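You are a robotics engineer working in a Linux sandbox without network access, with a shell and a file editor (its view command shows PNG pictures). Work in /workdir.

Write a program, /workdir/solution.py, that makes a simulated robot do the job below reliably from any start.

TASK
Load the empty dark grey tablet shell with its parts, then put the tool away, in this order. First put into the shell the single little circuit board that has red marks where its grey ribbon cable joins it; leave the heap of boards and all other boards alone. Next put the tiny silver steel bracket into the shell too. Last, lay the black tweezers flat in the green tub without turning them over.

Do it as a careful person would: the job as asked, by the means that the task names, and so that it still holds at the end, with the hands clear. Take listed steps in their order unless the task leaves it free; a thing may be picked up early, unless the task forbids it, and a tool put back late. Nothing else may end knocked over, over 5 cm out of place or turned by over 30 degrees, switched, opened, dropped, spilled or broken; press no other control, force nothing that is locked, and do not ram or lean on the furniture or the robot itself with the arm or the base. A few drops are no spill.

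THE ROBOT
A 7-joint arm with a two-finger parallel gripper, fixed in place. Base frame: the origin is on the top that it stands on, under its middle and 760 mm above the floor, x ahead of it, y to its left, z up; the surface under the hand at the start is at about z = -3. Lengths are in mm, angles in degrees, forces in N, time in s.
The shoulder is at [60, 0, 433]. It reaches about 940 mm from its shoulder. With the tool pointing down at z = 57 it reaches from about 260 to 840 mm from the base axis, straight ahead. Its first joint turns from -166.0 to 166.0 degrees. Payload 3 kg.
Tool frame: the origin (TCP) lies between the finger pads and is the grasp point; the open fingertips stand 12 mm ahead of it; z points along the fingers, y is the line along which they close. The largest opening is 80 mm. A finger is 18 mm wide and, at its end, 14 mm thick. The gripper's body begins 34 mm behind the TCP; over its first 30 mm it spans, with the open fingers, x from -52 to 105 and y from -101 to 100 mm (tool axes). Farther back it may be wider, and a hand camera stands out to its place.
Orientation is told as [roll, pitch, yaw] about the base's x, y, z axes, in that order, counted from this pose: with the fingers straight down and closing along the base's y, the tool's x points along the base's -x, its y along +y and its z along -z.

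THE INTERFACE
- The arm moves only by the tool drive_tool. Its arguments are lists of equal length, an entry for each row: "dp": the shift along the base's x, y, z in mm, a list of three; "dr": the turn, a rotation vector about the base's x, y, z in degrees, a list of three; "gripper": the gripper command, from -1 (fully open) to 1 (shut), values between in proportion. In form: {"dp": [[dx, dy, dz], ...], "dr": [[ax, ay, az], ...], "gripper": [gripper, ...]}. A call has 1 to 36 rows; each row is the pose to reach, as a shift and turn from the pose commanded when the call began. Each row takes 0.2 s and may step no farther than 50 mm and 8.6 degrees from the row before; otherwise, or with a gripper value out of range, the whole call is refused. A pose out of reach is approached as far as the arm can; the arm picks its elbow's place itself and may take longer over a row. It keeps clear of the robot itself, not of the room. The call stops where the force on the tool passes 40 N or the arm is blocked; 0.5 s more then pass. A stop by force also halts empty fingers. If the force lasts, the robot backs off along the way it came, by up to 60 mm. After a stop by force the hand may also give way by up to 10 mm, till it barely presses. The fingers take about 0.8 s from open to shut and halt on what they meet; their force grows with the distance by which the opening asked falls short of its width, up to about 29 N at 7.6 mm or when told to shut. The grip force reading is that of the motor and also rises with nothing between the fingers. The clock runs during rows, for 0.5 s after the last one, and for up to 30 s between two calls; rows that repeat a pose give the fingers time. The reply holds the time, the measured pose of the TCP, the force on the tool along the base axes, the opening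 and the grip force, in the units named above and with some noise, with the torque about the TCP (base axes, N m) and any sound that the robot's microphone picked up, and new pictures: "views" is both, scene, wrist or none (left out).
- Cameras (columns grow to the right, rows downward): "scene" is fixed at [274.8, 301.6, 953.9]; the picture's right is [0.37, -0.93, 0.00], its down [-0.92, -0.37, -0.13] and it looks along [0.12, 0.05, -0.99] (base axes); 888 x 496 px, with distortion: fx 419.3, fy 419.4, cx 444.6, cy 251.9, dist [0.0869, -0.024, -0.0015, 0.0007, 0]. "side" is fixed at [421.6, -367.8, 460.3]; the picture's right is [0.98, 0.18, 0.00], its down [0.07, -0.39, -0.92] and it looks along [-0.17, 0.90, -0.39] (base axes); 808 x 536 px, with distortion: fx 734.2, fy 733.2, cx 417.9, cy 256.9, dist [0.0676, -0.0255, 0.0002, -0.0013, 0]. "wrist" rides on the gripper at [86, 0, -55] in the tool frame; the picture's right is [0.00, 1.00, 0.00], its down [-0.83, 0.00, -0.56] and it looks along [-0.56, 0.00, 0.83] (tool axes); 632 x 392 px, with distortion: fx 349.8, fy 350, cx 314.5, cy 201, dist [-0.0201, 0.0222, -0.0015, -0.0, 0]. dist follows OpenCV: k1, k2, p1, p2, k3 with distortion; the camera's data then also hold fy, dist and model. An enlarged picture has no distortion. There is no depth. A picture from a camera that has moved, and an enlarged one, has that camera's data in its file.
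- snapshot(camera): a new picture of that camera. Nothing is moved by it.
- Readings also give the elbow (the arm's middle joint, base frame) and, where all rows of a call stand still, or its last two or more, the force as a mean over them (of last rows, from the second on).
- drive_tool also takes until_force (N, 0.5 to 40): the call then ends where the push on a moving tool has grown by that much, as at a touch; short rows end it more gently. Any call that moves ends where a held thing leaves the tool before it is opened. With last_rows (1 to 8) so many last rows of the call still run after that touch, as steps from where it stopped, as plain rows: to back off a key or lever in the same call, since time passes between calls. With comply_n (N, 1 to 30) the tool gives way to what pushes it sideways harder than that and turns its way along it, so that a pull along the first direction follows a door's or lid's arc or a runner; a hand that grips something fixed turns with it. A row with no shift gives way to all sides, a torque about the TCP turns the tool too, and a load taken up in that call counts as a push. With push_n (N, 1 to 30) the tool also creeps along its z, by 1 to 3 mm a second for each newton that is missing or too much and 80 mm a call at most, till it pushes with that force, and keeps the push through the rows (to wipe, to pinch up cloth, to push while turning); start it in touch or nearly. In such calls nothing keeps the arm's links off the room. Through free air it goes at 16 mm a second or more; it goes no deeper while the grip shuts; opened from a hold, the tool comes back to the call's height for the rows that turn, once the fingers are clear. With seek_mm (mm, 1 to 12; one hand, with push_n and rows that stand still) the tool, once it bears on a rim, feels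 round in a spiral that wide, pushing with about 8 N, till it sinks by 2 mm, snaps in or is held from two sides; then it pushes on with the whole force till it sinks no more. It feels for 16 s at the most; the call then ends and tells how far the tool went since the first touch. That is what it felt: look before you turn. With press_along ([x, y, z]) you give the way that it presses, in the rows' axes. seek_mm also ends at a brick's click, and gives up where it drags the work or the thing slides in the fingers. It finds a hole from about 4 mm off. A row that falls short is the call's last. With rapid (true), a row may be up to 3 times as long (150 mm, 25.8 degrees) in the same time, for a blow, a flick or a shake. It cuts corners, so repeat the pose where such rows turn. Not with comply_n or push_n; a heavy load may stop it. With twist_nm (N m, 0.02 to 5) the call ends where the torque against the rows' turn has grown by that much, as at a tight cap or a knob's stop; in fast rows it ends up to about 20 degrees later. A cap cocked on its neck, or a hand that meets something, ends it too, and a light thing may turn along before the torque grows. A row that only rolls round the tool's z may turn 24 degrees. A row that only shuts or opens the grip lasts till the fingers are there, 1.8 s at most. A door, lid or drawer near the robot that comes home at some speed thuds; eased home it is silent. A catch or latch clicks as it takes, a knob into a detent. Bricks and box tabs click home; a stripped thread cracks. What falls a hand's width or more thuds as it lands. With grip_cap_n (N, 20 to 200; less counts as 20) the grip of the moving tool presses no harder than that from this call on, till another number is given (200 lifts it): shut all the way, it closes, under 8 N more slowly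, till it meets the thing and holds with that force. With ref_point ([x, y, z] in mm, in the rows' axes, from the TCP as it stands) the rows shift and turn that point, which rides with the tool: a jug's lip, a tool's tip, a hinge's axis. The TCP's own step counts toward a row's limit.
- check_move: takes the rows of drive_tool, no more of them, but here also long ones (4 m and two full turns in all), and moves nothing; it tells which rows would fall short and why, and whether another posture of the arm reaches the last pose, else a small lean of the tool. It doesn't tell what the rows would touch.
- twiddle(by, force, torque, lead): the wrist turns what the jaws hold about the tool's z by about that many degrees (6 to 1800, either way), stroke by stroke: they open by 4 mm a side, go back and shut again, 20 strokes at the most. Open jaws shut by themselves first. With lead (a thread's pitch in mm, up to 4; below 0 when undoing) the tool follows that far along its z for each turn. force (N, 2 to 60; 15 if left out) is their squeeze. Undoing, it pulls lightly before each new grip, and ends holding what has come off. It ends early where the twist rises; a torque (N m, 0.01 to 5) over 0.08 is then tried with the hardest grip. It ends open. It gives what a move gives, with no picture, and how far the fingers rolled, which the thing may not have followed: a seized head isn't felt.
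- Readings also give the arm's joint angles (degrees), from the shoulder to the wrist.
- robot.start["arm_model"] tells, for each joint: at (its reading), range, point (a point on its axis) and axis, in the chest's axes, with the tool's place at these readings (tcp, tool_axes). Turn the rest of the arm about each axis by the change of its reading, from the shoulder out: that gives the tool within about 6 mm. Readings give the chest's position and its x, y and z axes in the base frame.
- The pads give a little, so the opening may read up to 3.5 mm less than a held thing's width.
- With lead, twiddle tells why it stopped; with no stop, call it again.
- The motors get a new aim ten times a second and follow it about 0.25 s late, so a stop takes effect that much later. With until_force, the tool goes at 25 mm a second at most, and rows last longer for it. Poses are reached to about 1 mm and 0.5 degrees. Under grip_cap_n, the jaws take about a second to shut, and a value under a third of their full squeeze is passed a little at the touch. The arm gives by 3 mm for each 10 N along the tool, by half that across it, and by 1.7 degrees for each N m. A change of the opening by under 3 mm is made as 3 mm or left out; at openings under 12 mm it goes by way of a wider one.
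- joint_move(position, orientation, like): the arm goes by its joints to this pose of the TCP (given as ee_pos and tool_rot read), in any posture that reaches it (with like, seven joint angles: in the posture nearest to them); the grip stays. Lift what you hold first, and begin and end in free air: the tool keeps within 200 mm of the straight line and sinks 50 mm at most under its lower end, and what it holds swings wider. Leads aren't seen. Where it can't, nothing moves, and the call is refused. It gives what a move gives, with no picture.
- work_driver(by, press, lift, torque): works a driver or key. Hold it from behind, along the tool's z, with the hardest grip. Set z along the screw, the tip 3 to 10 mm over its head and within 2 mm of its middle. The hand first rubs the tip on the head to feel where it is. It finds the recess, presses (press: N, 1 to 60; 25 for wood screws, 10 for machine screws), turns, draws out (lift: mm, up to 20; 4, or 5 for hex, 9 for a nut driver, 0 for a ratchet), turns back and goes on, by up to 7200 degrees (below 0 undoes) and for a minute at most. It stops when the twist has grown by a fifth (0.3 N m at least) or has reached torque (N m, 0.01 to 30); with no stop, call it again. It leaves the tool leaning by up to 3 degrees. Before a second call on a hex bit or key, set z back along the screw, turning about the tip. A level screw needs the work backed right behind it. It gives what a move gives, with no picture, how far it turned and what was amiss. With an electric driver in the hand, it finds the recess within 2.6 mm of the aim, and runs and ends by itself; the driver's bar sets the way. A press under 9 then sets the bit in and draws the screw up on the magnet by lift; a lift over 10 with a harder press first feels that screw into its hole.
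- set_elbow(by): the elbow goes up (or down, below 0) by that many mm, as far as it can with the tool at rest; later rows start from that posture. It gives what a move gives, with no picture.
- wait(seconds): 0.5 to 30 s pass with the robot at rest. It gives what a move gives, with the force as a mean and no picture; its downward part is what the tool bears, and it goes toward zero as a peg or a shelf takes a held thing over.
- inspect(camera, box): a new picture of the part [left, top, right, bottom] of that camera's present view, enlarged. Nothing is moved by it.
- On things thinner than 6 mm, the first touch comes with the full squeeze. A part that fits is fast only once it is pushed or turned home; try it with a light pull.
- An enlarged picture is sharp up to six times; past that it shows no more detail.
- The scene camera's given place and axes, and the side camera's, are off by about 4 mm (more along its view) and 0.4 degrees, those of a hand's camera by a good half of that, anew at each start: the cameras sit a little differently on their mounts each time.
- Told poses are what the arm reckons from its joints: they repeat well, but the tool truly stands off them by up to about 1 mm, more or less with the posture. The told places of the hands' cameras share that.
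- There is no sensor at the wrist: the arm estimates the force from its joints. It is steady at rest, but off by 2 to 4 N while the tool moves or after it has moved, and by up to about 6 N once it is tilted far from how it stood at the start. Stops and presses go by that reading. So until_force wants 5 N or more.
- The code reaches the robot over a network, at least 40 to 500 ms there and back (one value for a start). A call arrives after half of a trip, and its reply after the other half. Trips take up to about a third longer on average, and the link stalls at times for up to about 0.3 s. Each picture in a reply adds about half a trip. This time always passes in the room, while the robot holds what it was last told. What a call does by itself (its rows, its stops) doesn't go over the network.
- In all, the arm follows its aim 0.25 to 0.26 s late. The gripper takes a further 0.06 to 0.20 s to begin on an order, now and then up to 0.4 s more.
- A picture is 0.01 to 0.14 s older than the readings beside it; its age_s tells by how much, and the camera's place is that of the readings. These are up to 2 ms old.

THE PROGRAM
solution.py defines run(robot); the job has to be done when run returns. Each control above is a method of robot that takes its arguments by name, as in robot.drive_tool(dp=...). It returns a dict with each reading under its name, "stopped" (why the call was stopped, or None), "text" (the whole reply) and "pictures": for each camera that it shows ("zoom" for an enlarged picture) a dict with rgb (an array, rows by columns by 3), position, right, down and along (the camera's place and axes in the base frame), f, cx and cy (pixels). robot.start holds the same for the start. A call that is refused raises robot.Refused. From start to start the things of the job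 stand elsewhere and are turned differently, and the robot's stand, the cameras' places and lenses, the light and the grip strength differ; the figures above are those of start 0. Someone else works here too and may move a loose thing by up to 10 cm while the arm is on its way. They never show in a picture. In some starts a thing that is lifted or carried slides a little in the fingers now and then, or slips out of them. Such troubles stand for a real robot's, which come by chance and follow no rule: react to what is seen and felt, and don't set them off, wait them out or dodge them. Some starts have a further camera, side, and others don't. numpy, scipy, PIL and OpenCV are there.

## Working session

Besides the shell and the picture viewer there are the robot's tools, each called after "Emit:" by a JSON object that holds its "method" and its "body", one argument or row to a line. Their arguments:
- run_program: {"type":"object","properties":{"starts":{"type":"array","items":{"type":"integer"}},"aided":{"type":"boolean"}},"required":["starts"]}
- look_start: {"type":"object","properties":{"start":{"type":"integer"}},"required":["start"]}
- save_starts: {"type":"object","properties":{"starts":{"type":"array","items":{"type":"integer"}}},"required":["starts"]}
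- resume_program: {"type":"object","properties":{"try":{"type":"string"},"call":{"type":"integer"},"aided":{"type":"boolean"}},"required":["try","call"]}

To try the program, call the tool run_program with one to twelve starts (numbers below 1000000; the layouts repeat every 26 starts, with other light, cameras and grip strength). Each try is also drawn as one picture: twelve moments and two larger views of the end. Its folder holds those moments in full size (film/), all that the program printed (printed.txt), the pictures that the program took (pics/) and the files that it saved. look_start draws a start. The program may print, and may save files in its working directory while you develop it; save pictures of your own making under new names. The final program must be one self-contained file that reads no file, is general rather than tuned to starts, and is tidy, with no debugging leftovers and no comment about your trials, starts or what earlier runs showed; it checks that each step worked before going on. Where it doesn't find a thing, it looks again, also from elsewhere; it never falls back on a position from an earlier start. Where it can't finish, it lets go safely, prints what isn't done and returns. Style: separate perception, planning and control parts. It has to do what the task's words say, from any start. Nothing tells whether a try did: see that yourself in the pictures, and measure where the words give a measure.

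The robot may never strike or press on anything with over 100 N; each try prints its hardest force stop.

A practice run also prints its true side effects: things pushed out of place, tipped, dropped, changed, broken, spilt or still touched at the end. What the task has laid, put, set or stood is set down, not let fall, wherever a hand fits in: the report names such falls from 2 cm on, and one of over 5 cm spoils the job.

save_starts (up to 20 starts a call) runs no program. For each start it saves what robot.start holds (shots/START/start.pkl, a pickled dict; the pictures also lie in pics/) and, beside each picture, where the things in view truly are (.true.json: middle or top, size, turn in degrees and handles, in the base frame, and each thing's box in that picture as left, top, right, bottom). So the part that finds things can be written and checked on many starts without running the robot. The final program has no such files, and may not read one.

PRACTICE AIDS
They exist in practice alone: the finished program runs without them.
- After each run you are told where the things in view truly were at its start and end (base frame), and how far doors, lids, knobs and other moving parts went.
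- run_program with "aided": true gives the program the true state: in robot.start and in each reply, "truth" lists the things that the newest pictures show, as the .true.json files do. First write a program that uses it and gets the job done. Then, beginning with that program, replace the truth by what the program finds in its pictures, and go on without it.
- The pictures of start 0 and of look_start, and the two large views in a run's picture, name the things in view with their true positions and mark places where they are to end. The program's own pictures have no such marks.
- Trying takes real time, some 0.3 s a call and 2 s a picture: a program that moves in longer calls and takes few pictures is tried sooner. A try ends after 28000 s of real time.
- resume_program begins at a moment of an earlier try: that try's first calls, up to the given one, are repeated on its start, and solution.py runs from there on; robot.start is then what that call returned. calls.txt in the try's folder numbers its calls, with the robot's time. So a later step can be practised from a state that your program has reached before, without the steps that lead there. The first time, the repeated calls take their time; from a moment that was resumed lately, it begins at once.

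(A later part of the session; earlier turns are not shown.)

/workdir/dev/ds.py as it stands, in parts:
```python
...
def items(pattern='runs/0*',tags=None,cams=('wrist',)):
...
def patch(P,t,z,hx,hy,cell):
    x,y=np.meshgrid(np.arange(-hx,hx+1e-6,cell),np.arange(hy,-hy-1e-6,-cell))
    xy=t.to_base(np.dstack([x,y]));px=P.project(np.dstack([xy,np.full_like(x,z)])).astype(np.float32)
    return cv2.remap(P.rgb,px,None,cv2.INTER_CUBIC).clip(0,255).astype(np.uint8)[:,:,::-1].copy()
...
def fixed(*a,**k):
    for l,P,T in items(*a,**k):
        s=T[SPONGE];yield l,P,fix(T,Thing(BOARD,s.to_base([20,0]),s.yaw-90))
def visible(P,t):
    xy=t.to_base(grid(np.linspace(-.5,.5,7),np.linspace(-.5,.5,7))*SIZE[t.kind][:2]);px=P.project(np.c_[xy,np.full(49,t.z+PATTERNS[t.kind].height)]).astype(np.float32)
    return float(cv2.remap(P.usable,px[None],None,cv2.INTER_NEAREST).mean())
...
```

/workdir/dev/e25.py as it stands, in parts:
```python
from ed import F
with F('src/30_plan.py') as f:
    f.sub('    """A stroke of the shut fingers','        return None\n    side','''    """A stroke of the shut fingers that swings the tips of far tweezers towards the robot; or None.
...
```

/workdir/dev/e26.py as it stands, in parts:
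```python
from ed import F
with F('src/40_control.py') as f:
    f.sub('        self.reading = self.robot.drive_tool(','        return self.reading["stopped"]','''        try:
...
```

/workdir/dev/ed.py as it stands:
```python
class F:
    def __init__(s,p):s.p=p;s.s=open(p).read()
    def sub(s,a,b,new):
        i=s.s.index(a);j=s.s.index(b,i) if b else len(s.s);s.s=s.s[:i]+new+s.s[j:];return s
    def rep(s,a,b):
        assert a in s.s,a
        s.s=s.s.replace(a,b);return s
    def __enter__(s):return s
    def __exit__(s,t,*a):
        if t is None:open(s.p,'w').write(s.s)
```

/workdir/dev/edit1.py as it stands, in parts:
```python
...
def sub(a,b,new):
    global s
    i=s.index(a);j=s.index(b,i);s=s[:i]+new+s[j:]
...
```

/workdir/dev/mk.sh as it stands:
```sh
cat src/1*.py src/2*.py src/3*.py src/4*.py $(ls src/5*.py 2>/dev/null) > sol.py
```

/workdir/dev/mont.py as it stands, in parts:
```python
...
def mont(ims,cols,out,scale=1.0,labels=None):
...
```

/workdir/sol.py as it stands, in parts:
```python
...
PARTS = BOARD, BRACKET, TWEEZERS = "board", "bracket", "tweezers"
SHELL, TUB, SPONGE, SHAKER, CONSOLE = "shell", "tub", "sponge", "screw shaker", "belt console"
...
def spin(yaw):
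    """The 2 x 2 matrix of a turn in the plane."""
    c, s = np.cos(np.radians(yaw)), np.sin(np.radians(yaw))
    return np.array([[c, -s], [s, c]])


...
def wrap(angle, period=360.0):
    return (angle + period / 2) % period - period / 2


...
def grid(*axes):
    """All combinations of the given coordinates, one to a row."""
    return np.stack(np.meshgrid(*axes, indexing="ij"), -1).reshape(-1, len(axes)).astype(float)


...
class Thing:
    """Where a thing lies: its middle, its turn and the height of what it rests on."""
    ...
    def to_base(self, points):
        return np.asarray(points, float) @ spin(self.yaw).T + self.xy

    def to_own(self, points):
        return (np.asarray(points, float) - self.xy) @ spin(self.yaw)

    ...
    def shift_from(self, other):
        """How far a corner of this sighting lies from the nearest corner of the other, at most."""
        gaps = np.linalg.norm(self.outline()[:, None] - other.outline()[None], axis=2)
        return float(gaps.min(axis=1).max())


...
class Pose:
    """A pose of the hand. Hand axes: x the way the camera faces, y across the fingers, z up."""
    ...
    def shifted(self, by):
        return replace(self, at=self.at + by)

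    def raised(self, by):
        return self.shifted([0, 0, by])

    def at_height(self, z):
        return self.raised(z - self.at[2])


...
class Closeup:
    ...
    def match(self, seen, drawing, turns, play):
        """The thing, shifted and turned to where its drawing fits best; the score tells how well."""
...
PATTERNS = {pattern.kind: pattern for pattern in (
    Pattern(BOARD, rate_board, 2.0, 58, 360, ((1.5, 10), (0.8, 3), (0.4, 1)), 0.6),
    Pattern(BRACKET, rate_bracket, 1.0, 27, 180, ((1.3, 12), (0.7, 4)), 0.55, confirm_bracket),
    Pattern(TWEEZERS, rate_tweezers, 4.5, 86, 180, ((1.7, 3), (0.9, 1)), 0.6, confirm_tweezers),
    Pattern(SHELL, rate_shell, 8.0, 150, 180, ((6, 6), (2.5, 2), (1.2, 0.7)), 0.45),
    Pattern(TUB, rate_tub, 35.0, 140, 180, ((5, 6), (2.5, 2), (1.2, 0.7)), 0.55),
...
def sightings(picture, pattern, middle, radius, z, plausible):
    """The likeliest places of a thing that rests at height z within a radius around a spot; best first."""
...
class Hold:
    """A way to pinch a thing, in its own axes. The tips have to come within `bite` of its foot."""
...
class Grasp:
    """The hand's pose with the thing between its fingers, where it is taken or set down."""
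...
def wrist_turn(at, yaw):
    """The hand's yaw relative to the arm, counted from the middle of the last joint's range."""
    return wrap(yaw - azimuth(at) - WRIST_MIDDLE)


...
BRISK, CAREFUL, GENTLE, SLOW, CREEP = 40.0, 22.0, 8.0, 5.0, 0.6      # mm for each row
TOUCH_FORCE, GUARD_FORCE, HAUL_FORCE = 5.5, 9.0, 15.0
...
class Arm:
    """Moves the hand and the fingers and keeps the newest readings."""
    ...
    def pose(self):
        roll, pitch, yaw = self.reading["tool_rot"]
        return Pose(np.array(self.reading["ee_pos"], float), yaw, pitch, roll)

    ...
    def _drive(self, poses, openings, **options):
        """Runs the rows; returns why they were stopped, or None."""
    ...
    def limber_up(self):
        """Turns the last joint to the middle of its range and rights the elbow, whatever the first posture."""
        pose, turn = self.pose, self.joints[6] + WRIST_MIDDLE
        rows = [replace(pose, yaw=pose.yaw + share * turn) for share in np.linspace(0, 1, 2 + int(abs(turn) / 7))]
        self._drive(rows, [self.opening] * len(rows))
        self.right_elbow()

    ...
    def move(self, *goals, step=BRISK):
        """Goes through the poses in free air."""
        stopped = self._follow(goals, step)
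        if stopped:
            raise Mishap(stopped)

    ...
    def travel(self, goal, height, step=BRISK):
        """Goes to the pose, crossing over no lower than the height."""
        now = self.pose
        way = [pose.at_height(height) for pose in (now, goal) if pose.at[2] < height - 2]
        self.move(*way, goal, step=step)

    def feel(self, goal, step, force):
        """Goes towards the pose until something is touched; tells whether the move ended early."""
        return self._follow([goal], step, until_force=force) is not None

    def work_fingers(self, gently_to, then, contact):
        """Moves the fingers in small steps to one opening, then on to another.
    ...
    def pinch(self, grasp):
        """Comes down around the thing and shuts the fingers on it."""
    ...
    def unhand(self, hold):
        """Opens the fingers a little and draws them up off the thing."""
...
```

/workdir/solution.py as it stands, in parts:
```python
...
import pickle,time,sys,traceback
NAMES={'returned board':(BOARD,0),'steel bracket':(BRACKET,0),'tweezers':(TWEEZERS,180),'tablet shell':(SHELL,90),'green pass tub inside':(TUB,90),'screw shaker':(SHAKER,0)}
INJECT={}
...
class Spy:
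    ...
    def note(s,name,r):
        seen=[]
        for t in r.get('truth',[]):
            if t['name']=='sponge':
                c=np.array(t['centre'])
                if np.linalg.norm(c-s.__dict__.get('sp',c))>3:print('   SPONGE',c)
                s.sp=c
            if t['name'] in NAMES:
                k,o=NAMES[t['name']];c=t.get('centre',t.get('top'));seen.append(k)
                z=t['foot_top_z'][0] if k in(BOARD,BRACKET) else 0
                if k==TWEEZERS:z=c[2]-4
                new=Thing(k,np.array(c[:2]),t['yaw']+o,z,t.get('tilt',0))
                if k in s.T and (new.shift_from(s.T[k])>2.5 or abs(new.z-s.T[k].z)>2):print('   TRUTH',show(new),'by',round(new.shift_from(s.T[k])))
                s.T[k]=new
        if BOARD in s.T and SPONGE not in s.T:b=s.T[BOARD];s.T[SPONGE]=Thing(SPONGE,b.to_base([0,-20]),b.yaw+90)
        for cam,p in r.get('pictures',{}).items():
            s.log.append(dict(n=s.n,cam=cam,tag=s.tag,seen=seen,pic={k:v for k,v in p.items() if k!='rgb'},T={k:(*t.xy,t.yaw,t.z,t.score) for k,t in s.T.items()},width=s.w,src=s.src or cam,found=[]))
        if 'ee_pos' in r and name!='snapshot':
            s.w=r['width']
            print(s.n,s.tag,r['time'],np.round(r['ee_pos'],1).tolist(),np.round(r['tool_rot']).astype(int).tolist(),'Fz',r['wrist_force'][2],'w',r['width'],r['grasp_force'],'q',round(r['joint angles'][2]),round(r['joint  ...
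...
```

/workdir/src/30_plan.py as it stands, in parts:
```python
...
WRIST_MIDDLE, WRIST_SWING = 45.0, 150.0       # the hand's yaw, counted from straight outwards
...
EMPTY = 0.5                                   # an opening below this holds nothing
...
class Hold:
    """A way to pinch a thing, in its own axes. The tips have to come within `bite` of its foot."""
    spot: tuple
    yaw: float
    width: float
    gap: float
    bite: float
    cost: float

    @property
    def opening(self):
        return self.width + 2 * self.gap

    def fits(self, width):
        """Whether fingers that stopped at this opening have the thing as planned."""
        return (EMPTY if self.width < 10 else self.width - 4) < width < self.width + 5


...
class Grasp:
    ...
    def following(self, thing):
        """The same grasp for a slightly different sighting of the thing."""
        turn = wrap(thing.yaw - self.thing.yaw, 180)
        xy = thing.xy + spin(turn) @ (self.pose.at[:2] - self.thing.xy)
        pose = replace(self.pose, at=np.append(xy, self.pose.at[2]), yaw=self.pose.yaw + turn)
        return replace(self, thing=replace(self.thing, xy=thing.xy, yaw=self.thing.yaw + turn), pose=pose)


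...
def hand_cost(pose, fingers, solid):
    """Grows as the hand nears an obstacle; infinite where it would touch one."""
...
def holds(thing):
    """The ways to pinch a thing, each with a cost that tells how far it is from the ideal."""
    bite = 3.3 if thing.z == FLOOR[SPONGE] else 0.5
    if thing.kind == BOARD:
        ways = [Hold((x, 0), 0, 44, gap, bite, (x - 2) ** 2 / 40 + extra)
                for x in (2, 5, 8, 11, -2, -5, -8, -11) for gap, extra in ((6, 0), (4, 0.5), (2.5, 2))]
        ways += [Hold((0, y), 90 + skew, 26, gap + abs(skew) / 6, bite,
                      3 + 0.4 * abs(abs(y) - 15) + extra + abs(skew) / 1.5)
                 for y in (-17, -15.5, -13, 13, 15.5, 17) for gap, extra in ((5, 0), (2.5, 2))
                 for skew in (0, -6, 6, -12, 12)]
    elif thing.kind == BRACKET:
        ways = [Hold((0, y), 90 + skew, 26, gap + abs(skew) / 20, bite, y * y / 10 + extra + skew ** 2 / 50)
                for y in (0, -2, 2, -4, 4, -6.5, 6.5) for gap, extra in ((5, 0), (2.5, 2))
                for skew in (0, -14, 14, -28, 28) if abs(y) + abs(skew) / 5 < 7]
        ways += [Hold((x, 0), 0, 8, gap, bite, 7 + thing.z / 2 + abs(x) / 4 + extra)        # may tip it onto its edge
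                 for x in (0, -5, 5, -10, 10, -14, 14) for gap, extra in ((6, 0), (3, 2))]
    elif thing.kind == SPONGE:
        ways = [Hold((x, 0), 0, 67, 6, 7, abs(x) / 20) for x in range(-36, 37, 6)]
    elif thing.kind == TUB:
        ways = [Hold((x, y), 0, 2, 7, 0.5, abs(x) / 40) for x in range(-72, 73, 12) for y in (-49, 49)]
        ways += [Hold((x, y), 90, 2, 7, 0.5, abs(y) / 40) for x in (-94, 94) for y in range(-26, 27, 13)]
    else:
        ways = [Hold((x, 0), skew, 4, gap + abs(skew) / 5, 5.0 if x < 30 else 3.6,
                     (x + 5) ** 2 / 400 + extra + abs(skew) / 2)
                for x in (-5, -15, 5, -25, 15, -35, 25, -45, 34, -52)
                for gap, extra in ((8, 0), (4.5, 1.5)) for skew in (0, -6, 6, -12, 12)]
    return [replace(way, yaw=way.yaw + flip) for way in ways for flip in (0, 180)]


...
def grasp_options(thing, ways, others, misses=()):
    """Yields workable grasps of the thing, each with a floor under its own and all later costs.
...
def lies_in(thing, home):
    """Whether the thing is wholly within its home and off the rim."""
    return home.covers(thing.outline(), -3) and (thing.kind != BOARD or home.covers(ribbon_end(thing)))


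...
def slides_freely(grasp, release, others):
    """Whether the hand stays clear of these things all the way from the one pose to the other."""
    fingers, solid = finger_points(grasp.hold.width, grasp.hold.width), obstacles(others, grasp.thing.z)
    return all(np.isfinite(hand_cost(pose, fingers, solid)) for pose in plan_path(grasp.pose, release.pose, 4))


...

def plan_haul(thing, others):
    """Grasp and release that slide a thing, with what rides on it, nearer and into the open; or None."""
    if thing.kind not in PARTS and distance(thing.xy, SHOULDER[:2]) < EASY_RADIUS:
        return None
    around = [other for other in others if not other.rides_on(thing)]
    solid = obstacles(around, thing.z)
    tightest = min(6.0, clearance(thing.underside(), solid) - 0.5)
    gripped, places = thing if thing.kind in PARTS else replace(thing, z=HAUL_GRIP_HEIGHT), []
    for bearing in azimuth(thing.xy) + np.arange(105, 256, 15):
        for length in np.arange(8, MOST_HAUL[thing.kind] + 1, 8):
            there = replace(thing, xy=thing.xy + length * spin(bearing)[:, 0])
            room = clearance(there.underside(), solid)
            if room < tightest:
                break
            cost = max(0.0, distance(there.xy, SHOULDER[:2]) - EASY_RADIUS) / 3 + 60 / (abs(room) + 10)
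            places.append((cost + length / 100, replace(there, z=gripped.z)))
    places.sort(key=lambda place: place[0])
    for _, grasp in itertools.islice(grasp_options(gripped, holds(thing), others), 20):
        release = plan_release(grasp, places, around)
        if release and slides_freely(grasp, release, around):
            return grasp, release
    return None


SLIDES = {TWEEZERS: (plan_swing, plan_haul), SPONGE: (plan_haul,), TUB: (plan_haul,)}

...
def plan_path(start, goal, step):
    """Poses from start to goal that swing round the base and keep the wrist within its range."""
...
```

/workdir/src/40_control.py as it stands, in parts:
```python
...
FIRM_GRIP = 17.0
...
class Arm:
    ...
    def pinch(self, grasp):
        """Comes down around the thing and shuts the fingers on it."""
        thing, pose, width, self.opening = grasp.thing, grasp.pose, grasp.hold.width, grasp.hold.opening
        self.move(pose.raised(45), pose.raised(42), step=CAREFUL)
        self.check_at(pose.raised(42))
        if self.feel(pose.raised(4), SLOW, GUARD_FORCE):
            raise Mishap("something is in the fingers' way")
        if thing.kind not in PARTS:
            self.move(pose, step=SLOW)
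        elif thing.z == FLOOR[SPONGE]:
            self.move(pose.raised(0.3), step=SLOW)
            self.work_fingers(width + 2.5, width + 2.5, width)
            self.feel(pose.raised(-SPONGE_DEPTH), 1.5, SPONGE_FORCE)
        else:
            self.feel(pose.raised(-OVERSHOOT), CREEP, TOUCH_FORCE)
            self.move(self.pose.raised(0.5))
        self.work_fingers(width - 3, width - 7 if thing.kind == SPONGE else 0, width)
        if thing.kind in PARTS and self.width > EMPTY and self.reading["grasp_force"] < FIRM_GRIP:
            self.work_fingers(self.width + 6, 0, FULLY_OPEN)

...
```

```bash
cd /workdir; cat > dev/picks.py <<'E'
import glob,re,sys
for f in sorted(glob.glob('runs/0*/printed.txt')):
    if int(f[5:8])<int(sys.argv[2]):continue
    plan=None;L=[];tr=None
    for l in open(f):
        if 'TRUTH '+sys.argv[1] in l:tr=l.split(sys.argv[1])[1].strip()
        if 'PLAN plan_transfer' in l: plan=l.strip()[19:];L=[];t0=tr
        m=re.match(r'(\d+) (\S*pinch\S*) (\w+) \S+ \[(.*?)\] \[(.*?)\] Fz (\S+) w (\S+) (\S+) q \S+ \S+ \S+ (.*)',l)
        if m and plan and m[3]==sys.argv[1]:L.append(m)
        elif L and re.match(r'\d+ ',l):
            if 'z 32' not in plan:
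                print(f[5:-12].replace('_start','s'),L[0][1],re.sub(r'\[.*?\] ','',plan.split('cost')[0]),'z',plan.split(' z ')[1][:3],'|',' ; '.join(f"z{m[4].split(',')[2]} F{m[6]} w{m[7]}"+('!' if 'limit' in m[9] else '') for m in L[2:]),'|',(t0 or '').split(' z ')[-1][:12])
            L=[]
E
python3 dev/picks.py bracket 12; echo; python3 dev/picks.py board 12
```

```text
018s14 75 (0, 0) 270 5 48 0.0 0.0  z 0.0 |  | 0.0 s 0.00 b
018s14 91 (0, 0) 270 5 47 0.0 0.0  z 0.0 |  | 0.0 s 0.00 b
018s17 77 (0, 0) 0 4 44 0.0 0.0  z 0.0 |  | 0.0 s 0.00 b
018s17 93 (0, 0) 0 4 44 0.0 0.0  z 0.0 |  | 0.0 s 0.00 b
018s17 95 (0, 0) 0 4 44 0.0 0.0  z 0.0 |  | 0.0 s 0.00 b
018s17 108 (-14, 0) 0 4 44 0.0 0.0  z 0.0 |  | 0.0 s 0.00 b
018s17 110 (-14, 0) 0 4 44 0.0 0.0  z 0.0 |  | 0.0 s 0.00 b
018s17 123 (14, 0) 0 4 44 0.0 0.0  z 0.0 |  | 0.0 s 0.00 b
018s17 137 (0, 0) 0 4 44 0.0 0.0  z 0.0 |  | 0.0 s 0.00 b
018s17 151 (0, 2) 90 5 134 4.0 0.0  z 0.0 |  | 0.0 s 0.00 b
037s94 125 (0, 0) 90 5.0 132 0.0 0.0  z 0.0 | z 14.5 F2.1 w35.8 ; z 14.6 F1.5 w35.8 ; z 15.3 F2.4 w0.0 | 0.0 s 0.00 b
037s94 139 (0, 0) 90 5.0 134 0.0 0.0  z 0.0 | z 14.2 F1.3 w36.4 ; z 14.2 F1.4 w36.4 ; z 15.1 F1.0 w22.8! ; z 15.0 F3.0 w0.0 | 0.0 s 0.00 b
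037s94 156 (0, 0) 118 6.4 160 0.0 0.0  z 0.0 | z 13.9 F1.7 w38.6 ; z 14.1 F0.7 w38.6 ; z 14.4 F1.0 w0.0 | 0.0 s 16.00 
037s94 172 (0, 0) 270 5.0 70 0.0 0.0  z 0.0 | z 12.1 F0.8 w36.4 ; z 12.1 F0.9 w36.4 ; z 12.1 F-0.6 w25.2 | 0.0 s 0.00 b
038s93 31 (0, 0) 0 6 132 0.0 0.0  z 0.0 | z 13.1 F2.2 w20.0 ; z 13.1 F1.9 w19.9 ; z 15.7 F1.3 w0.0! ; z 15.4 F5.2 w0.0 | 
038s93 50 (14, 0) 0 6 134 0.0 0.0  z 0.0 | z 13.1 F1.3 w19.8 ; z 13.1 F1.6 w19.8 ; z 15.9 F0.2 w0.0 ; z 15.9 F4.9 w0.0 | 
038s93 67 (0, 0) 0 6 134 0.0 0.0  z 0.0 | z 13.1 F2.0 w20.4 ; z 13.1 F1.4 w20.4 ; z 14.1 F2.1 w0.0 | 
038s93 81 (14, 0) 0 6 134 0.0 0.0  z 0.0 | z 13.2 F1.2 w20.2 ; z 13.2 F0.9 w20.2 ; z 14.2 F3.5 w0.0 | 0.0 s 0.00 b
038s93 95 (-10, 0) 0 6 131 4.0 0.0  z 0.0 | z 13.5 F2.1 w19.5 ; z 13.5 F2.2 w19.5 ; z 13.9 F1.5 w4.1! ; z 14.0 F0.9 w0.0 | 0.0 s 0.00 b
038s93 112 (0, 0) 62 6.4 -166 0.0 0.0  z 0.0 | z 12.9 F1.9 w38.9 ; z 12.9 F1.8 w38.9 ; z 14.2 F3.2 w0.0 | 0.0 s 0.00 b
038s93 128 (-14, 0) 180 6 -166 0.0 0.0  z 0.0 | z 13.0 F1.1 w19.9 ; z 13.0 F1.3 w20.0 ; z 13.7 F0.1 w4.0! ; z 13.7 F0.6 w0.0 | 0.0 s 0.00 b
038s93 153 (-14, 0) 180 6 -166 0.0 0.0  z 0.0 | z 13.2 F2.7 w20.2 ; z 13.2 F2.2 w20.2 ; z 15.7 F5.0 w0.0 | 0.0 s 0.00 b
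038s93 169 (-14, 0) 180 6 -164 0.0 0.0  z 0.0 | z 12.8 F1.7 w19.7 ; z 12.9 F1.1 w19.6 ; z 13.7 F1.9 w4.6 ; z 13.7 F3.5 w0.0 | 0.0 s 0.00 b
038s93 184 (-14, 0) 180 6 -164 -4.0 0.0  z 0.0 | z 13.4 F2.1 w19.7 ; z 13.4 F2.1 w19.7 ; z 14.1 F1.5 w4.6 ; z 14.1 F2.9 w0.0 | 0.0 s 0.00 b

018s14 30 (2, 0) 180 4 149 0.0 0.0  z 0.0 |  | 0.0 s 3.00 b
018s17 32 (2, 0) 180 6 -166 0.0 0.0  z 3.0 |  | 3.0 s 0.00 b
030s79 30 (0, -15.5) 270 5.0 35 36.0 0.0  z 0.0 | z 15.6 F4.1 w35.7 ; z 15.6 F3.5 w35.5 ; z 15.6 F3.3 w23.8 | 0.0 s 0.00 b
037s94 30 (2, 0) 180 6 160 0.0 0.0  z 0.0 | z 14.1 F1.1 w56.0 ; z 14.2 F0.2 w56.0 ; z 15.0 F2.3 w0.0 | 0.0 s 0.00 b
037s94 44 (0, -15.5) 90 5.0 68 0.0 0.0  z 0.0 | z 14.2 F0.4 w36.2 ; z 14.2 F0.4 w36.2 ; z 14.3 F-0.4 w0.0 | 0.0 s 0.00 b
037s94 58 (0, 15.5) 90 5.0 68 0.0 0.0  z 0.0 | z 12.2 F2.0 w36.2 ; z 12.2 F1.9 w36.2 ; z 12.9 F1.0 w24.0 | 0.0 s 0.00 b
037s94 81 (-2, 0) 0 6 22 0.0 0.0  z 0.0 | z 12.2 F1.1 w56.0 ; z 12.2 F0.9 w56.0 ; z 12.4 F-0.3 w44.0 | 0.0 s 39.00 
037s95 30 (2, 0) 180 6 164 0.0 0.0  z 3.0 | z 15.5 F1.0 w55.9 ; z 15.5 F0.8 w55.9 ; z 21.6 F14.2 w23.8 | 0.0 s 14.00 
037s95 52 (0, 15.5) 90 5.0 68 0.0 0.0  z 0.0 | z 14.5 F0.8 w35.9 ; z 14.5 F0.8 w35.9 ; z 14.6 F-0.4 w23.8 | 0.0 s 26.00 
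037s95 74 (2, 0) 0 6 63 0.0 0.0  z 3.0 | z 15.6 F1.6 w55.9 ; z 15.6 F1.5 w55.9 ; z 15.6 F1.2 w42.9 | 3.0 s 0.00 b
037s95 93 (2, 0) 0 6 64 0.0 0.0  z 3.0 | z 15.4 F0.8 w55.9 ; z 15.5 F0.7 w55.9 ; z 15.4 F0.5 w42.9 | 3.0 s 0.00 b
```

```bash
cd /workdir; for d in runs/0*; do if grep -q "grip_cap" $d/solution.py 2>/dev/null; then echo -n "$d "; fi; done; echo; grep -n "grip_cap" dev/*.py | cut -c1-220 | head -20; sed -n 148,165p runs/038_start93/printed.txt | cut -c1-200; cat dev/x6.py | head -60
```

```text
108 locate.view.travel bracket 370.5 [206.2, 671.3, 135.5] [0, 0, 87] Fz 0.4 w 80.0 0.1 q 20 92 3  
   SEEN 109 sponge [275.9 679.3] yaw 56 z 0.0 s 0.62 err 190.8 [0.38]
   SEEN 109 bracket [204.9 687.6] yaw 132 z 0.0 s 0.67 err 1.7 
   SEEN 109 screw shaker NONE 
   PLAN plan_transfer (0, 0) 62 6.4 [204.9 687.6  12. ] -166 0.0 0.0 cost 17.7 bracket [204.9 687.6] yaw 132 z 0.0 s 0.67
110 take.approach.travel bracket 378.9 [205.2, 688.0, 86.6] [0, 0, -166] Fz 0.6 w 80.0 0.0 q 34 82 -94  
   SEEN 111 bracket [204.8 688.3] yaw 132 z 0.0 s 0.71 err 1.1 
112 take.pinch bracket 380.8 [204.9, 688.2, 53.6] [0, 0, -166] Fz 1.2 w 38.8 0.0 q 33 79 -94  
113 take.pinch.feel bracket 383.5 [204.9, 687.9, 16.5] [0, 0, -166] Fz 1.2 w 38.8 0.0 q 31 75 -94  
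114 take.pinch.feel bracket 386.1 [204.9, 688.0, 12.9] [0, 0, -166] Fz 1.9 w 38.9 0.4 q 31 75 -94 stopped in row 10: the force on the tool changed by as much  
115 take.pinch bracket 387.0 [204.9, 688.1, 12.9] [0, 0, -166] Fz 1.8 w 38.9 0.3 q 31 75 -94  
   TRUTH bracket [220. 689.] yaw -166 z 0.0 s 0.00 by 21
116 take.pinch.work_fingers bracket 389.6 [204.8, 688.8, 14.2] [0, 0, -166] Fz 3.2 w 0.0 33.7 q 31 75 -94  
117 take.unhand.work_fingers bracket 393.1 [205.0, 687.9, 13.0] [0, 0, -166] Fz 0.7 w 35.9 0.0 q 31 75 -94  
118 take.unhand bracket 394.9 [204.9, 688.1, 28.4] [0, 0, -166] Fz 0.1 w 35.9 0.1 q 31 76 -94  
119 take.unhand bracket 396.0 [204.6, 688.0, 62.8] [0, 0, -166] Fz -0.3 w 35.9 0.0 q 32 80 -94  
Another attempt for the bracket: the fingers missed it
120 locate.view.travel shell 402.0 [229.7, 433.0, 220.6] [0, 0, 63] Fz 0.3 w 80.0 0.0 q 26 144 13  


def run(robot):
    arm=Arm(robot);arm.opening=0
    try:
        arm.move(arm.pose.raised(9),step=SLOW);arm.move(arm.pose.at_height(52),step=CAREFUL)
        arm.move(*plan_path(arm.pose,Pose(np.array([377,265,52.]),45),V,V/2))
    except Mishap as m:print(m,arm.pose)
    print([(t['centre'],t['yaw'],t.get('tilt')) for t in robot.snapshot(camera='wrist')['truth'] if t['name']=='tweezers'])
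```

```bash
cd /workdir; cat > dev/x7.py <<'E'


def truth(robot,name='steel bracket'):
    t=[t for t in robot.snapshot(camera='wrist')['truth'] if t['name']==name]
    if not t:return None
    t=t[0];return Thing(BRACKET,np.array(t['centre'][:2]),t['yaw'],t['foot_top_z'][0],t.get('tilt',0))
def st(arm):return f"z{arm.pose.at[2]:.1f} F{arm.reading['wrist_force'][2]} w{arm.width} g{arm.reading['grasp_force']} {(arm.reading['stopped'] or '')[17:75]}"
def trial(robot,arm,cross,how):
    arm.opening=60;arm.move(arm.pose.at_height(80));t=truth(robot)
    w=8 if cross else 26
    yaw=t.yaw+(0 if cross else 90);yaw=arm.pose.yaw+wrap(yaw-arm.pose.yaw,180)
    if abs(wrist_turn(np.append(t.xy,0),yaw))>140:yaw+=180
    p=Pose(np.append(t.xy,12),yaw);arm.opening=w+12
    arm.move(p.raised(30),p.raised(28),step=CAREFUL);arm.feel(p.raised(4),SLOW,GUARD_FORCE);arm.feel(p.raised(-10),CREEP,TOUCH_FORCE)
    out=[st(arm)]
    if 'press' in how:arm.move(arm.pose.raised(-1.5));out.append(st(arm))
    else:arm.move(arm.pose.raised(0.5))
    if 'cap' in how:
        arm.opening=0;arm._drive([arm.pose]*8,[0]*8,grip_cap_n=20)
    elif 'part' in how:
        arm.opening=w-2;arm._drive([arm.pose]*7,[w+8.5,w+5,w+1.5,w+1.5,w-2,w-2,w-2])
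    else:arm.work_fingers(w-3,0,w)
    out.append(st(arm));z=arm.pose.at[2]
    try:
        arm.move(arm.pose.raised(12),step=SLOW);arm.move(arm.pose.shifted([40,0,0]),arm.pose,step=CAREFUL)
    except Mishap as m:out.append(str(m))
    u=truth(robot);out.append(st(arm));out.append(u and f'T z{u.z} tilt{u.score}')
    arm.feel(arm.pose.at_height(z+1),SLOW,GUARD_FORCE);arm.opening=w+12;arm._drive([arm.pose]*3,[w+12]*3,grip_cap_n=200)
    print('cross' if cross else 'long',how,f'(z{t.z} t{t.score})',*out,sep=' | ')
def run(robot):
    arm=Arm(robot)
    if arm.pose.at[2]>200:
        arm.limber_up()
        t=Thing(BRACKET,np.array([246,702.]),-90,32.);h=Hold((0,0),90,26,5,3.3,0);g=Grasp(t,h,Pose(np.array([243,702,44.]),180),0)
        arm.travel(g.pose.raised(75),135);arm.pinch(g);print(st(arm))
        arm.move(arm.pose.raised(9),step=SLOW);arm.move(arm.pose.at_height(65),Pose(np.array([430,680,65.]),135),Pose(np.array([430,680,15.]),135),step=CAREFUL);arm.unhand(h)
    for cross,how in TRIALS:
        try:trial(robot,arm,cross,how)
        except Exception as e:print(cross,how,repr(e))
    print('\n'*3+' '*3000)
E
cat sol.py dev/x7.py > solution.py; echo "TRIALS=[(c,h) for c in (0,1) for h in ('cap','cap','part','part','press cap','now','now')]" >> solution.py
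```

```text
(no output)
```

Emit:
{"method": "run_program", "body": {
  "starts": [93],
  "aided": true
}}

```text
start 93: the program ran to its end; ended at 272 s after 180 calls; force stops 0; side effects: none; picture: runs/039_start93/film.png
truly, at the start (base frame, mm): returned board middle [270.0, 720.0, 34.0], turned 0.0 degrees; tablet shell middle [256.0, 495.0, 5.0], turned 19.0 degrees; steel bracket middle [246.0, 702.0, 34.0], turned -90.0 degrees; tweezers middle [633.0, 568.0, 4.0], turned 8.0 degrees; green pass tub inside top [430.0, 500.0, 2.0], turned 180.0 degrees; green pass tub middle [430.0, 500.0, 18.0], turned 180.0 degrees; emergency stop middle [715.0, 469.0, 86.0], slid to 0.0 (shut 0.0, open 6.0); ribbon cable middle [726.0, 223.0, 3.0], turned to -0.6 degrees (shut 0.0, open 120.0); ribbon cable middle [726.0, 177.0, 3.0], turned to -0.6 degrees (shut 0.0, open 120.0); foam sheet middle [218.0, 429.0, 0.0], its own corners [[314.0, 581.0, 1.0], [127.0, 561.0, 1.0], [121.0, 276.0, -2.0], [308.0, 297.0, -2.0]], 100% lying open; belt speed dial middle [785.0, 411.0, 65.0], turned to 0.0 degrees (shut 0.0, open 90.0); blue test tub middle [775.0, 200.0, 18.0], turned -90.0 degrees; tweezer leg middle [631.0, 565.0, 4.0], turned to -0.0 degrees (shut 0.0, open 3.0); ribbon cable middle [792.0, 223.0, 3.0], turned to 0.6 degrees (shut 0.0, open 120.0); ribbon cable middle [792.0, 177.0, 3.0], turned to 0.6 degrees (shut 0.0, open 120.0); belt stop button middle [797.0, 475.0, 62.0], slid to -0.0 (shut 0.0, open 4.0)
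truly, at the end (base frame, mm): returned board middle [270.0, 720.0, 34.0], turned 0.0 degrees; tablet shell middle [256.0, 495.0, 5.0], turned 19.0 degrees; steel bracket middle [521.0, 628.0, 2.0], turned -135.0 degrees; tweezers middle [633.0, 568.0, 4.0], turned 8.0 degrees; green pass tub inside top [430.0, 500.0, 2.0], turned 180.0 degrees; tweezer leg middle [631.0, 565.0, 4.0], turned to -0.0 degrees (shut 0.0, open 3.0); screw shaker middle [635.0, 710.0, 15.0], turned -160.0 degrees; green pass tub middle [430.0, 500.0, 18.0], turned 180.0 degrees; ribbon cable middle [381.0, 720.0, 20.0], turned to 9.4 degrees (shut 0.0, open 120.0); ribbon cable middle [316.0, 720.0, 31.0], turned to 4.4 degrees (shut 0.0, open 120.0); sponge middle [270.0, 700.0, 16.0]; emergency stop middle [715.0, 469.0, 86.0], slid to 0.0 (shut 0.0, open 6.0); belt stop button middle [797.0, 475.0, 62.0], slid to -0.0 (shut 0.0, open 4.0); belt speed dial middle [785.0, 411.0, 65.0], turned to 0.0 degrees (shut 0.0, open 90.0); foam sheet middle [218.0, 429.0, 0.0], its own corners [[314.0, 581.0, 1.0], [127.0, 561.0, 1.0], [121.0, 276.0, -2.0], [308.0, 297.0, -2.0]], 100% lying open; belt start button middle [847.0, 475.0, 62.0], slid to -0.0 (shut 0.0, open 4.0)
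truly, parts that move: emergency stop slides from 0 (shut) to 6 (open) mm: 0 at the start, 0 to 0 on the way, 0 at the end; ribbon cable turns from 0 (shut) to 120 (open) degrees: -0.6 at the start, -0.6 to -0.6 on the way, -0.6 at the end; ribbon cable turns from 0 (shut) to 120 (open) degrees: -0.6 at the start, -0.6 to -0.6 on the way, -0.6 at the end; belt speed dial turns from 0 (shut) to 90 (open) degrees: 0 at the start, 0 to 0 on the way, 0 at the end; tweezer leg turns from 0 (shut) to 3 (open) degrees: -0 at the start, -0 to -0 on the way, -0 at the end; ribbon cable turns from 0 (shut) to 120 (open) degrees: 0.6 at the start, 0.6 to 0.6 on the way, 0.6 at the end; ribbon cable turns from 0 (shut) to 120 (open) degrees: 0.6 at the start, 0.6 to 0.6 on the way, 0.6 at the end; belt stop button slides from 0 (shut) to 4 (open) mm: -0 at the start, -0 to -0 on the way, -0 at the end
```

```bash
cd /workdir; cut -c1-260 runs/039_start93/printed.txt | head -20
```

```text
z41.7 F4.3 w25.1 g34.3 
long | cap | (z0.0 t0) | z13.1 F2.3 w38.4 g0.2  the force on the tool changed by as much as was asked; th | z13.1 F1.7 w25.4 g17.7  | z25.9 F1.0 w25.4 g17.4  | T z13.0 tilt0
long | cap | (z0.0 t0) | z12.9 F1.6 w38.4 g0.0 : the force on the tool changed by as much as was asked; t | z13.0 F0.7 w25.4 g17.7  | z26.1 F0.0 w25.4 g17.7  | T z13.0 tilt0
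long | part | (z0.0 t0) | z13.0 F0.9 w38.1 g0.6 : the force on the tool changed by as much as was asked; t | z13.6 F-0.3 w25.1 g17.6  | z26.4 F-0.1 w25.1 g17.7  | T z12.0 tilt0
long | part | (z0.0 t0) | z12.8 F1.4 w38.2 g0.1 : the force on the tool changed by as much as was asked; t | z13.2 F0.1 w25.4 g17.7  | z25.7 F-0.9 w25.0 g21.6  | T z11.0 tilt1
long | press cap | (z0.0 t0) | z13.0 F1.2 w38.1 g0.7 : the force on the tool changed by as much as was asked; t | z13.0 F3.9 w38.1 g0.5  | z13.0 F5.0 w25.4 g17.6  | z22.9 F1.3 w25.4 g18.4  | T z10.0 tilt3
long | now | (z0.0 t0) | z13.0 F3.7 w38.3 g0.0 : the force on the tool changed by as much as was asked; t | z13.0 F1.8 w25.1 g35.0  | z25.0 F0.7 w25.1 g35.4  | T z12.0 tilt0
long | now | (z0.0 t0) | z12.9 F1.0 w38.0 g0.0 : the force on the tool changed by as much as was asked; t | z12.9 F-0.4 w25.1 g35.1  | z25.6 F-0.1 w25.1 g35.4  | T z12.0 tilt0
cross | cap | (z0.0 t0) | z13.2 F1.9 w20.1 g0.0  the force on the tool changed by as much as was asked; th | z13.5 F2.5 w0.2 g5.8  | z25.8 F-1.2 w0.2 g5.5  | T z12.0 tilt0
cross | cap | (z0.0 t0) | z13.0 F1.5 w20.2 g0.1  the force on the tool changed by as much as was asked; th | z13.6 F2.0 w0.3 g4.9  | z25.9 F1.0 w0.2 g4.6  | T z12.0 tilt0
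cross | part | (z0.0 t0) | z13.0 F1.7 w20.2 g0.0  the force on the tool changed by as much as was asked; th | z13.7 F1.3 w5.1 g0.1  | z25.5 F-0.2 w5.1 g0.0  | T z0.0 tilt0
cross | part | (z0.0 t0) | z13.0 F1.4 w20.1 g0.2 : the force on the tool changed by as much as was asked; t | z13.5 F0.7 w6.2 g0.7  the held thing left the tool; the commanded pose is now t | z26.0 F-0.6 w6.5 g0.1  | T z0.0 tilt0
cross | press cap | (z0.0 t0) | z13.0 F1.4 w19.5 g0.1  the force on the tool changed by as much as was asked; th | z13.0 F3.1 w19.5 g0.1  | z13.0 F4.1 w7.2 g17.5  | it slipped | z17.3 F0.2 w0.0 g28.1  the held thing left the tool; the commanded pose is now t |
cross | now | (z0.0 t0) | z12.8 F2.7 w20.0 g0.0 : the force on the tool changed by as much as was asked; t | z14.0 F0.8 w0.0 g34.2  | z26.3 F0.5 w0.0 g34.0  | T z12.0 tilt0
cross | now | (z0.0 t0) | z13.1 F1.5 w20.0 g0.0  the force on the tool changed by as much as was asked; th | z14.1 F0.8 w0.0 g33.9  | z25.4 F1.0 w0.0 g27.9  | T z0.0 tilt0



                                                                                                                                                                                                                                                                    
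```

```bash
cd /workdir; cp src_bak4/30_plan.py src/; bash dev/mk.sh; python3 - <<'E'
s=open('dev/x7.py').read()
s=s[:s.index('def trial')]+'''
def trial(robot,arm,off,d,press,turn):
    arm.opening=60;arm.move(arm.pose.at_height(80));t=truth(robot)
    p=Pose(np.append(t.to_base(off),12),wrap(t.yaw+turn-90,180)+90);arm.opening=0
    arm.move(p.raised(60),p.raised(42),step=CAREFUL);arm.feel(p.raised(7),SLOW,GUARD_FORCE);arm.feel(p.raised(-10),CREEP,TOUCH_FORCE)
    out=[st(arm)];arm.move(arm.pose.raised(0.5))
    arm.feel(arm.pose.shifted([*d,-press]),SLOW,HAUL_FORCE);out.append(st(arm))
    arm.move(arm.pose.raised(15),step=SLOW);arm.move(arm.pose.at_height(80));arm.opening=60;arm.move(arm.pose.raised(3),step=1);u=truth(robot)
    print(off,d,press,'moved',u.xy-t.xy,u.yaw-t.yaw,u.z,*out,sep=' | ')
def run(robot):
    arm=Arm(robot)
    for a in [((10,0),(-25,20),0.5,0),((0,0),(0,-30),0,90),((8,0),(0,25),1.5,0),((0,5),(-25,0),1,0),((0,0),(25,0),-1,0)]:
        try:trial(robot,arm,*a)
        except Exception as e:print(a,repr(e))
    print('\\n'*3+' '*3000)
'''
open('dev/x8.py','w').write(s)
E
cat sol.py dev/x8.py > solution.py
```

```text
(no output)
```

Emit:
{"method": "resume_program", "body": {
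  "try": "037_start93",
  "call": 51,
  "aided": true
}}

```text
start 93: the program ran to its end; ended at 216 s after 55 calls; force stops 0; side effects: none; picture: runs/040_start93/film.png
truly, at the start (base frame, mm): returned board middle [270.0, 720.0, 34.0], turned 0.0 degrees; tablet shell middle [256.0, 495.0, 5.0], turned 19.0 degrees; steel bracket middle [246.0, 702.0, 34.0], turned -90.0 degrees; tweezers middle [633.0, 568.0, 4.0], turned 8.0 degrees; green pass tub inside top [430.0, 500.0, 2.0], turned 180.0 degrees; green pass tub middle [430.0, 500.0, 18.0], turned 180.0 degrees; emergency stop middle [715.0, 469.0, 86.0], slid to 0.0 (shut 0.0, open 6.0); ribbon cable middle [726.0, 223.0, 3.0], turned to -0.6 degrees (shut 0.0, open 120.0); ribbon cable middle [726.0, 177.0, 3.0], turned to -0.6 degrees (shut 0.0, open 120.0); foam sheet middle [218.0, 429.0, 0.0], its own corners [[314.0, 581.0, 1.0], [127.0, 561.0, 1.0], [121.0, 276.0, -2.0], [308.0, 297.0, -2.0]], 100% lying open; belt speed dial middle [785.0, 411.0, 65.0], turned to 0.0 degrees (shut 0.0, open 90.0); blue test tub middle [775.0, 200.0, 18.0], turned -90.0 degrees; tweezer leg middle [631.0, 565.0, 4.0], turned to -0.0 degrees (shut 0.0, open 3.0); ribbon cable middle [792.0, 223.0, 3.0], turned to 0.6 degrees (shut 0.0, open 120.0); ribbon cable middle [792.0, 177.0, 3.0], turned to 0.6 degrees (shut 0.0, open 120.0); belt stop button middle [797.0, 475.0, 62.0], slid to -0.0 (shut 0.0, open 4.0)
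truly, at the end (base frame, mm): returned board middle [231.0, 510.0, 5.0], turned -43.0 degrees; tablet shell middle [258.0, 493.0, 5.0], turned 17.0 degrees; steel bracket middle [213.0, 700.0, 2.0], turned 139.0 degrees; tweezers middle [633.0, 568.0, 4.0], turned 8.0 degrees; green pass tub inside top [430.0, 500.0, 2.0], turned 180.0 degrees; sponge middle [281.0, 681.0, 16.0]; earth cord middle [103.0, 692.0, 2.0]; strap snap middle [119.0, 598.0, 11.0], turned 44.0 degrees; wrist strap middle [92.0, 571.0, 11.0], its own corners [[114.0, 595.0, 1.0], [117.0, 593.0, 1.0], [116.0, 592.0, 22.0], [114.0, 595.0, 22.0]], 17% lying open; ribbon cable middle [264.0, 479.0, 4.0], turned to 0.6 degrees (shut 0.0, open 120.0); foam sheet middle [218.0, 429.0, 0.0], its own corners [[314.0, 581.0, 1.0], [127.0, 561.0, 1.0], [121.0, 276.0, -2.0], [308.0, 296.0, -2.0]], 100% lying open; ribbon cable middle [312.0, 433.0, 6.0], turned to -5.3 degrees (shut 0.0, open 120.0); green pass tub middle [430.0, 500.0, 18.0], turned 180.0 degrees; charging board middle [-6.0, 549.0, 3.0], turned 135.0 degrees; ribbon cable middle [-38.0, 596.0, 15.0], turned to -8.6 degrees (shut 0.0, open 120.0); charging board middle [7.0, 522.0, 2.0], turned 125.0 degrees
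truly, parts that move: emergency stop slides from 0 (shut) to 6 (open) mm: 0 at the start, 0 to 0 on the way, 0 at the end; ribbon cable turns from 0 (shut) to 120 (open) degrees: -0.6 at the start, -0.6 to -0.6 on the way, -0.6 at the end; ribbon cable turns from 0 (shut) to 120 (open) degrees: -0.6 at the start, -0.6 to -0.6 on the way, -0.6 at the end; belt speed dial turns from 0 (shut) to 90 (open) degrees: 0 at the start, 0 to 0 on the way, 0 at the end; tweezer leg turns from 0 (shut) to 3 (open) degrees: -0 at the start, -0 to -0 on the way, -0 at the end; ribbon cable turns from 0 (shut) to 120 (open) degrees: 0.6 at the start, 0.6 to 0.6 on the way, 0.6 at the end; ribbon cable turns from 0 (shut) to 120 (open) degrees: 0.6 at the start, 0.6 to 0.6 on the way, 0.6 at the end; belt stop button slides from 0 (shut) to 4 (open) mm: -0 at the start, -0 to -0 on the way, -0 at the end
```

```bash
cd /workdir; cut -c1-260 runs/040_start93/printed.txt | head -8
```

```text
(10, 0) | (-25, 20) | 0.5 | moved | [0. 0.] | 0.0 | 0.0 | z15.9 F2.1 w0.0 g28.0 : the force on the tool changed by as much as was asked; t | z14.9 F-0.5 w0.0 g27.7 
(0, 0) | (0, -30) | 0 | moved | [ 0. -1.] | 0.0 | 0.0 | z16.1 F1.8 w0.0 g25.2  the force on the tool changed by as much as was asked; th | z16.5 F1.1 w0.0 g25.2 
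(8, 0) | (0, 25) | 1.5 | moved | [1. 3.] | 8.0 | 0.0 | z16.0 F3.2 w0.0 g27.7 : the force on the tool changed by as much as was asked; t | z14.2 F0.3 w0.0 g28.3 
(0, 5) | (-25, 0) | 1 | moved | [0. 0.] | 0.0 | 0.0 | z16.0 F1.7 w0.0 g26.8  the force on the tool changed by as much as was asked; th | z15.2 F0.2 w0.0 g26.8 
(0, 0) | (25, 0) | -1 | moved | [0. 0.] | 0.0 | 0.0 | z15.9 F2.4 w0.0 g25.5 : the force on the tool changed by as much as was asked; t | z17.1 F0.4 w0.0 g26.1 
```

```bash
cd /workdir; export PYTHONPATH=$PYTHONPATH:dev; python3 - <<'E'
from ed import F
with F('src/30_plan.py') as f:
    f.rep('''    """A way to pinch a thing, in its own axes. The tips have to come within `bite` of its foot."""''',
'''    """A way to pinch a thing, in its own axes.

    The tips have to come within `bite` of its foot; then the fingers are told to go to the opening `shut`."""''')
    f.rep('''    cost: float

    @property
    def opening''','''    cost: float
    shut: float = 0.0

    @property
    def opening''')
    f.rep("Hold((x, 0), 0, 67, 6, 7, abs(x) / 20)","Hold((x, 0), 0, 67, 6, 7, abs(x) / 20, shut=60)")
    f.rep('''def plan_haul(thing, others):''','''def plan_twist(bracket, others):
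    """Grasp and release that turn the bracket, loose between the fingers, until its ends have room; or None."""
    ways = [Hold((x, 0), flip, 10, 3.5, 0.5, abs(x) / 10, shut=10) for x in (-8, 8, -13, 13) for flip in (0, 180)]
    for _, grasp in itertools.islice(grasp_options(bracket, ways, others), 10):
        pivot, options = bracket.to_base(grasp.hold.spot), []
        for turn in grid([-1, 1], [30, 45, 60, 75, 88]).prod(axis=1):
            there = replace(bracket, xy=pivot + spin(turn) @ (bracket.xy - pivot), yaw=bracket.yaw + turn)
            release, pinch = grasp.following(there), next(grasp_options(there, holds(there), others), None)
            if pinch and slides_freely(grasp, release, others):
                options.append(replace(release, cost=pinch[1].cost))
        if options:
            return grasp, min(options, key=lambda option: option.cost)
    return None


def plan_haul(thing, others):''')
    f.rep("SLIDES = {TWEEZERS:","SLIDES = {BRACKET: (plan_twist,), TWEEZERS:")
    f.rep('''    return all(np.isfinite(hand_cost(pose, fingers, solid)) for pose in plan_path(grasp.pose, release.pose, 4))''',
'''    swing = wrist_turn(grasp.pose.at, grasp.pose.yaw) + wrap(release.pose.yaw - grasp.pose.yaw)
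    return abs(swing) <= WRIST_SWING and all(
        np.isfinite(hand_cost(pose, fingers, solid)) for pose in plan_path(grasp.pose, release.pose, 4))''')
    f.rep('''"""Whether the hand stays clear of these things all the way from the one pose to the other."""''','''"""Whether the hand gets from the one pose to the other the short way round, and clear of these things."""''')
with F('src/40_control.py') as f:
    f.rep('''        self.work_fingers(width - 3, width - 7 if thing.kind == SPONGE else 0, width)
        if thing.kind in PARTS and self.width > EMPTY and self.reading["grasp_force"] < FIRM_GRIP:''',
'''        self.work_fingers(max(width - 3, shut), shut, width)
        if thing.kind in PARTS and shut < EMPTY < self.width and self.reading["grasp_force"] < FIRM_GRIP:''')
    f.rep('''        thing, pose, width, self.opening = grasp.thing, grasp.pose, grasp.hold.width, grasp.hold.opening
''','''        thing, pose, width, shut = grasp.thing, grasp.pose, grasp.hold.width, grasp.hold.shut
        self.opening = grasp.hold.opening
''')
E
bash dev/mk.sh
cat > dev/t16.py <<'E'
from ds import *
import time
ims=[];labs=[];D=[]
for l,P,T in fixed('runs/0*',('locate','approach')):
    b=T.get(BRACKET)
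    if b is None or int(l['name'][:3]) in(38,):continue
    if visible(P,b)>.9 and BRACKET in l['seen'] and b.z<25 and (not lies_in(b,T[SHELL]) or np.any(np.abs(T[SHELL].to_own(b.xy))>(70,58))):
        if int(l['name'][:3])>=15:D.append((l['name'],P,T))
for l,P,T in items('runs/038*',('locate','approach')):
    b=T.get(BRACKET)
    if b and visible(P,b)>.9 and BRACKET in l['seen']:D.append((l['name'],P,T))
pickle.dump(D,open('/tmp/br.pkl','wb'));print(len(D))
for n,P,T in D:
    b=T[BRACKET];f=sightings(P,PATTERNS[BRACKET],b.xy,20,b.z,lambda t:True);f=[x for x in f if x.shift_from(b)<6]
    ims.append(patch(P,b,b.z+2,30,20,.35));labs.append('%s %.2f'%(n[1:],f[0].score if f else 0))
mont(ims,10,'v/a.png',1,labs)
E
python3 dev/t16.py
```

```text
70
```

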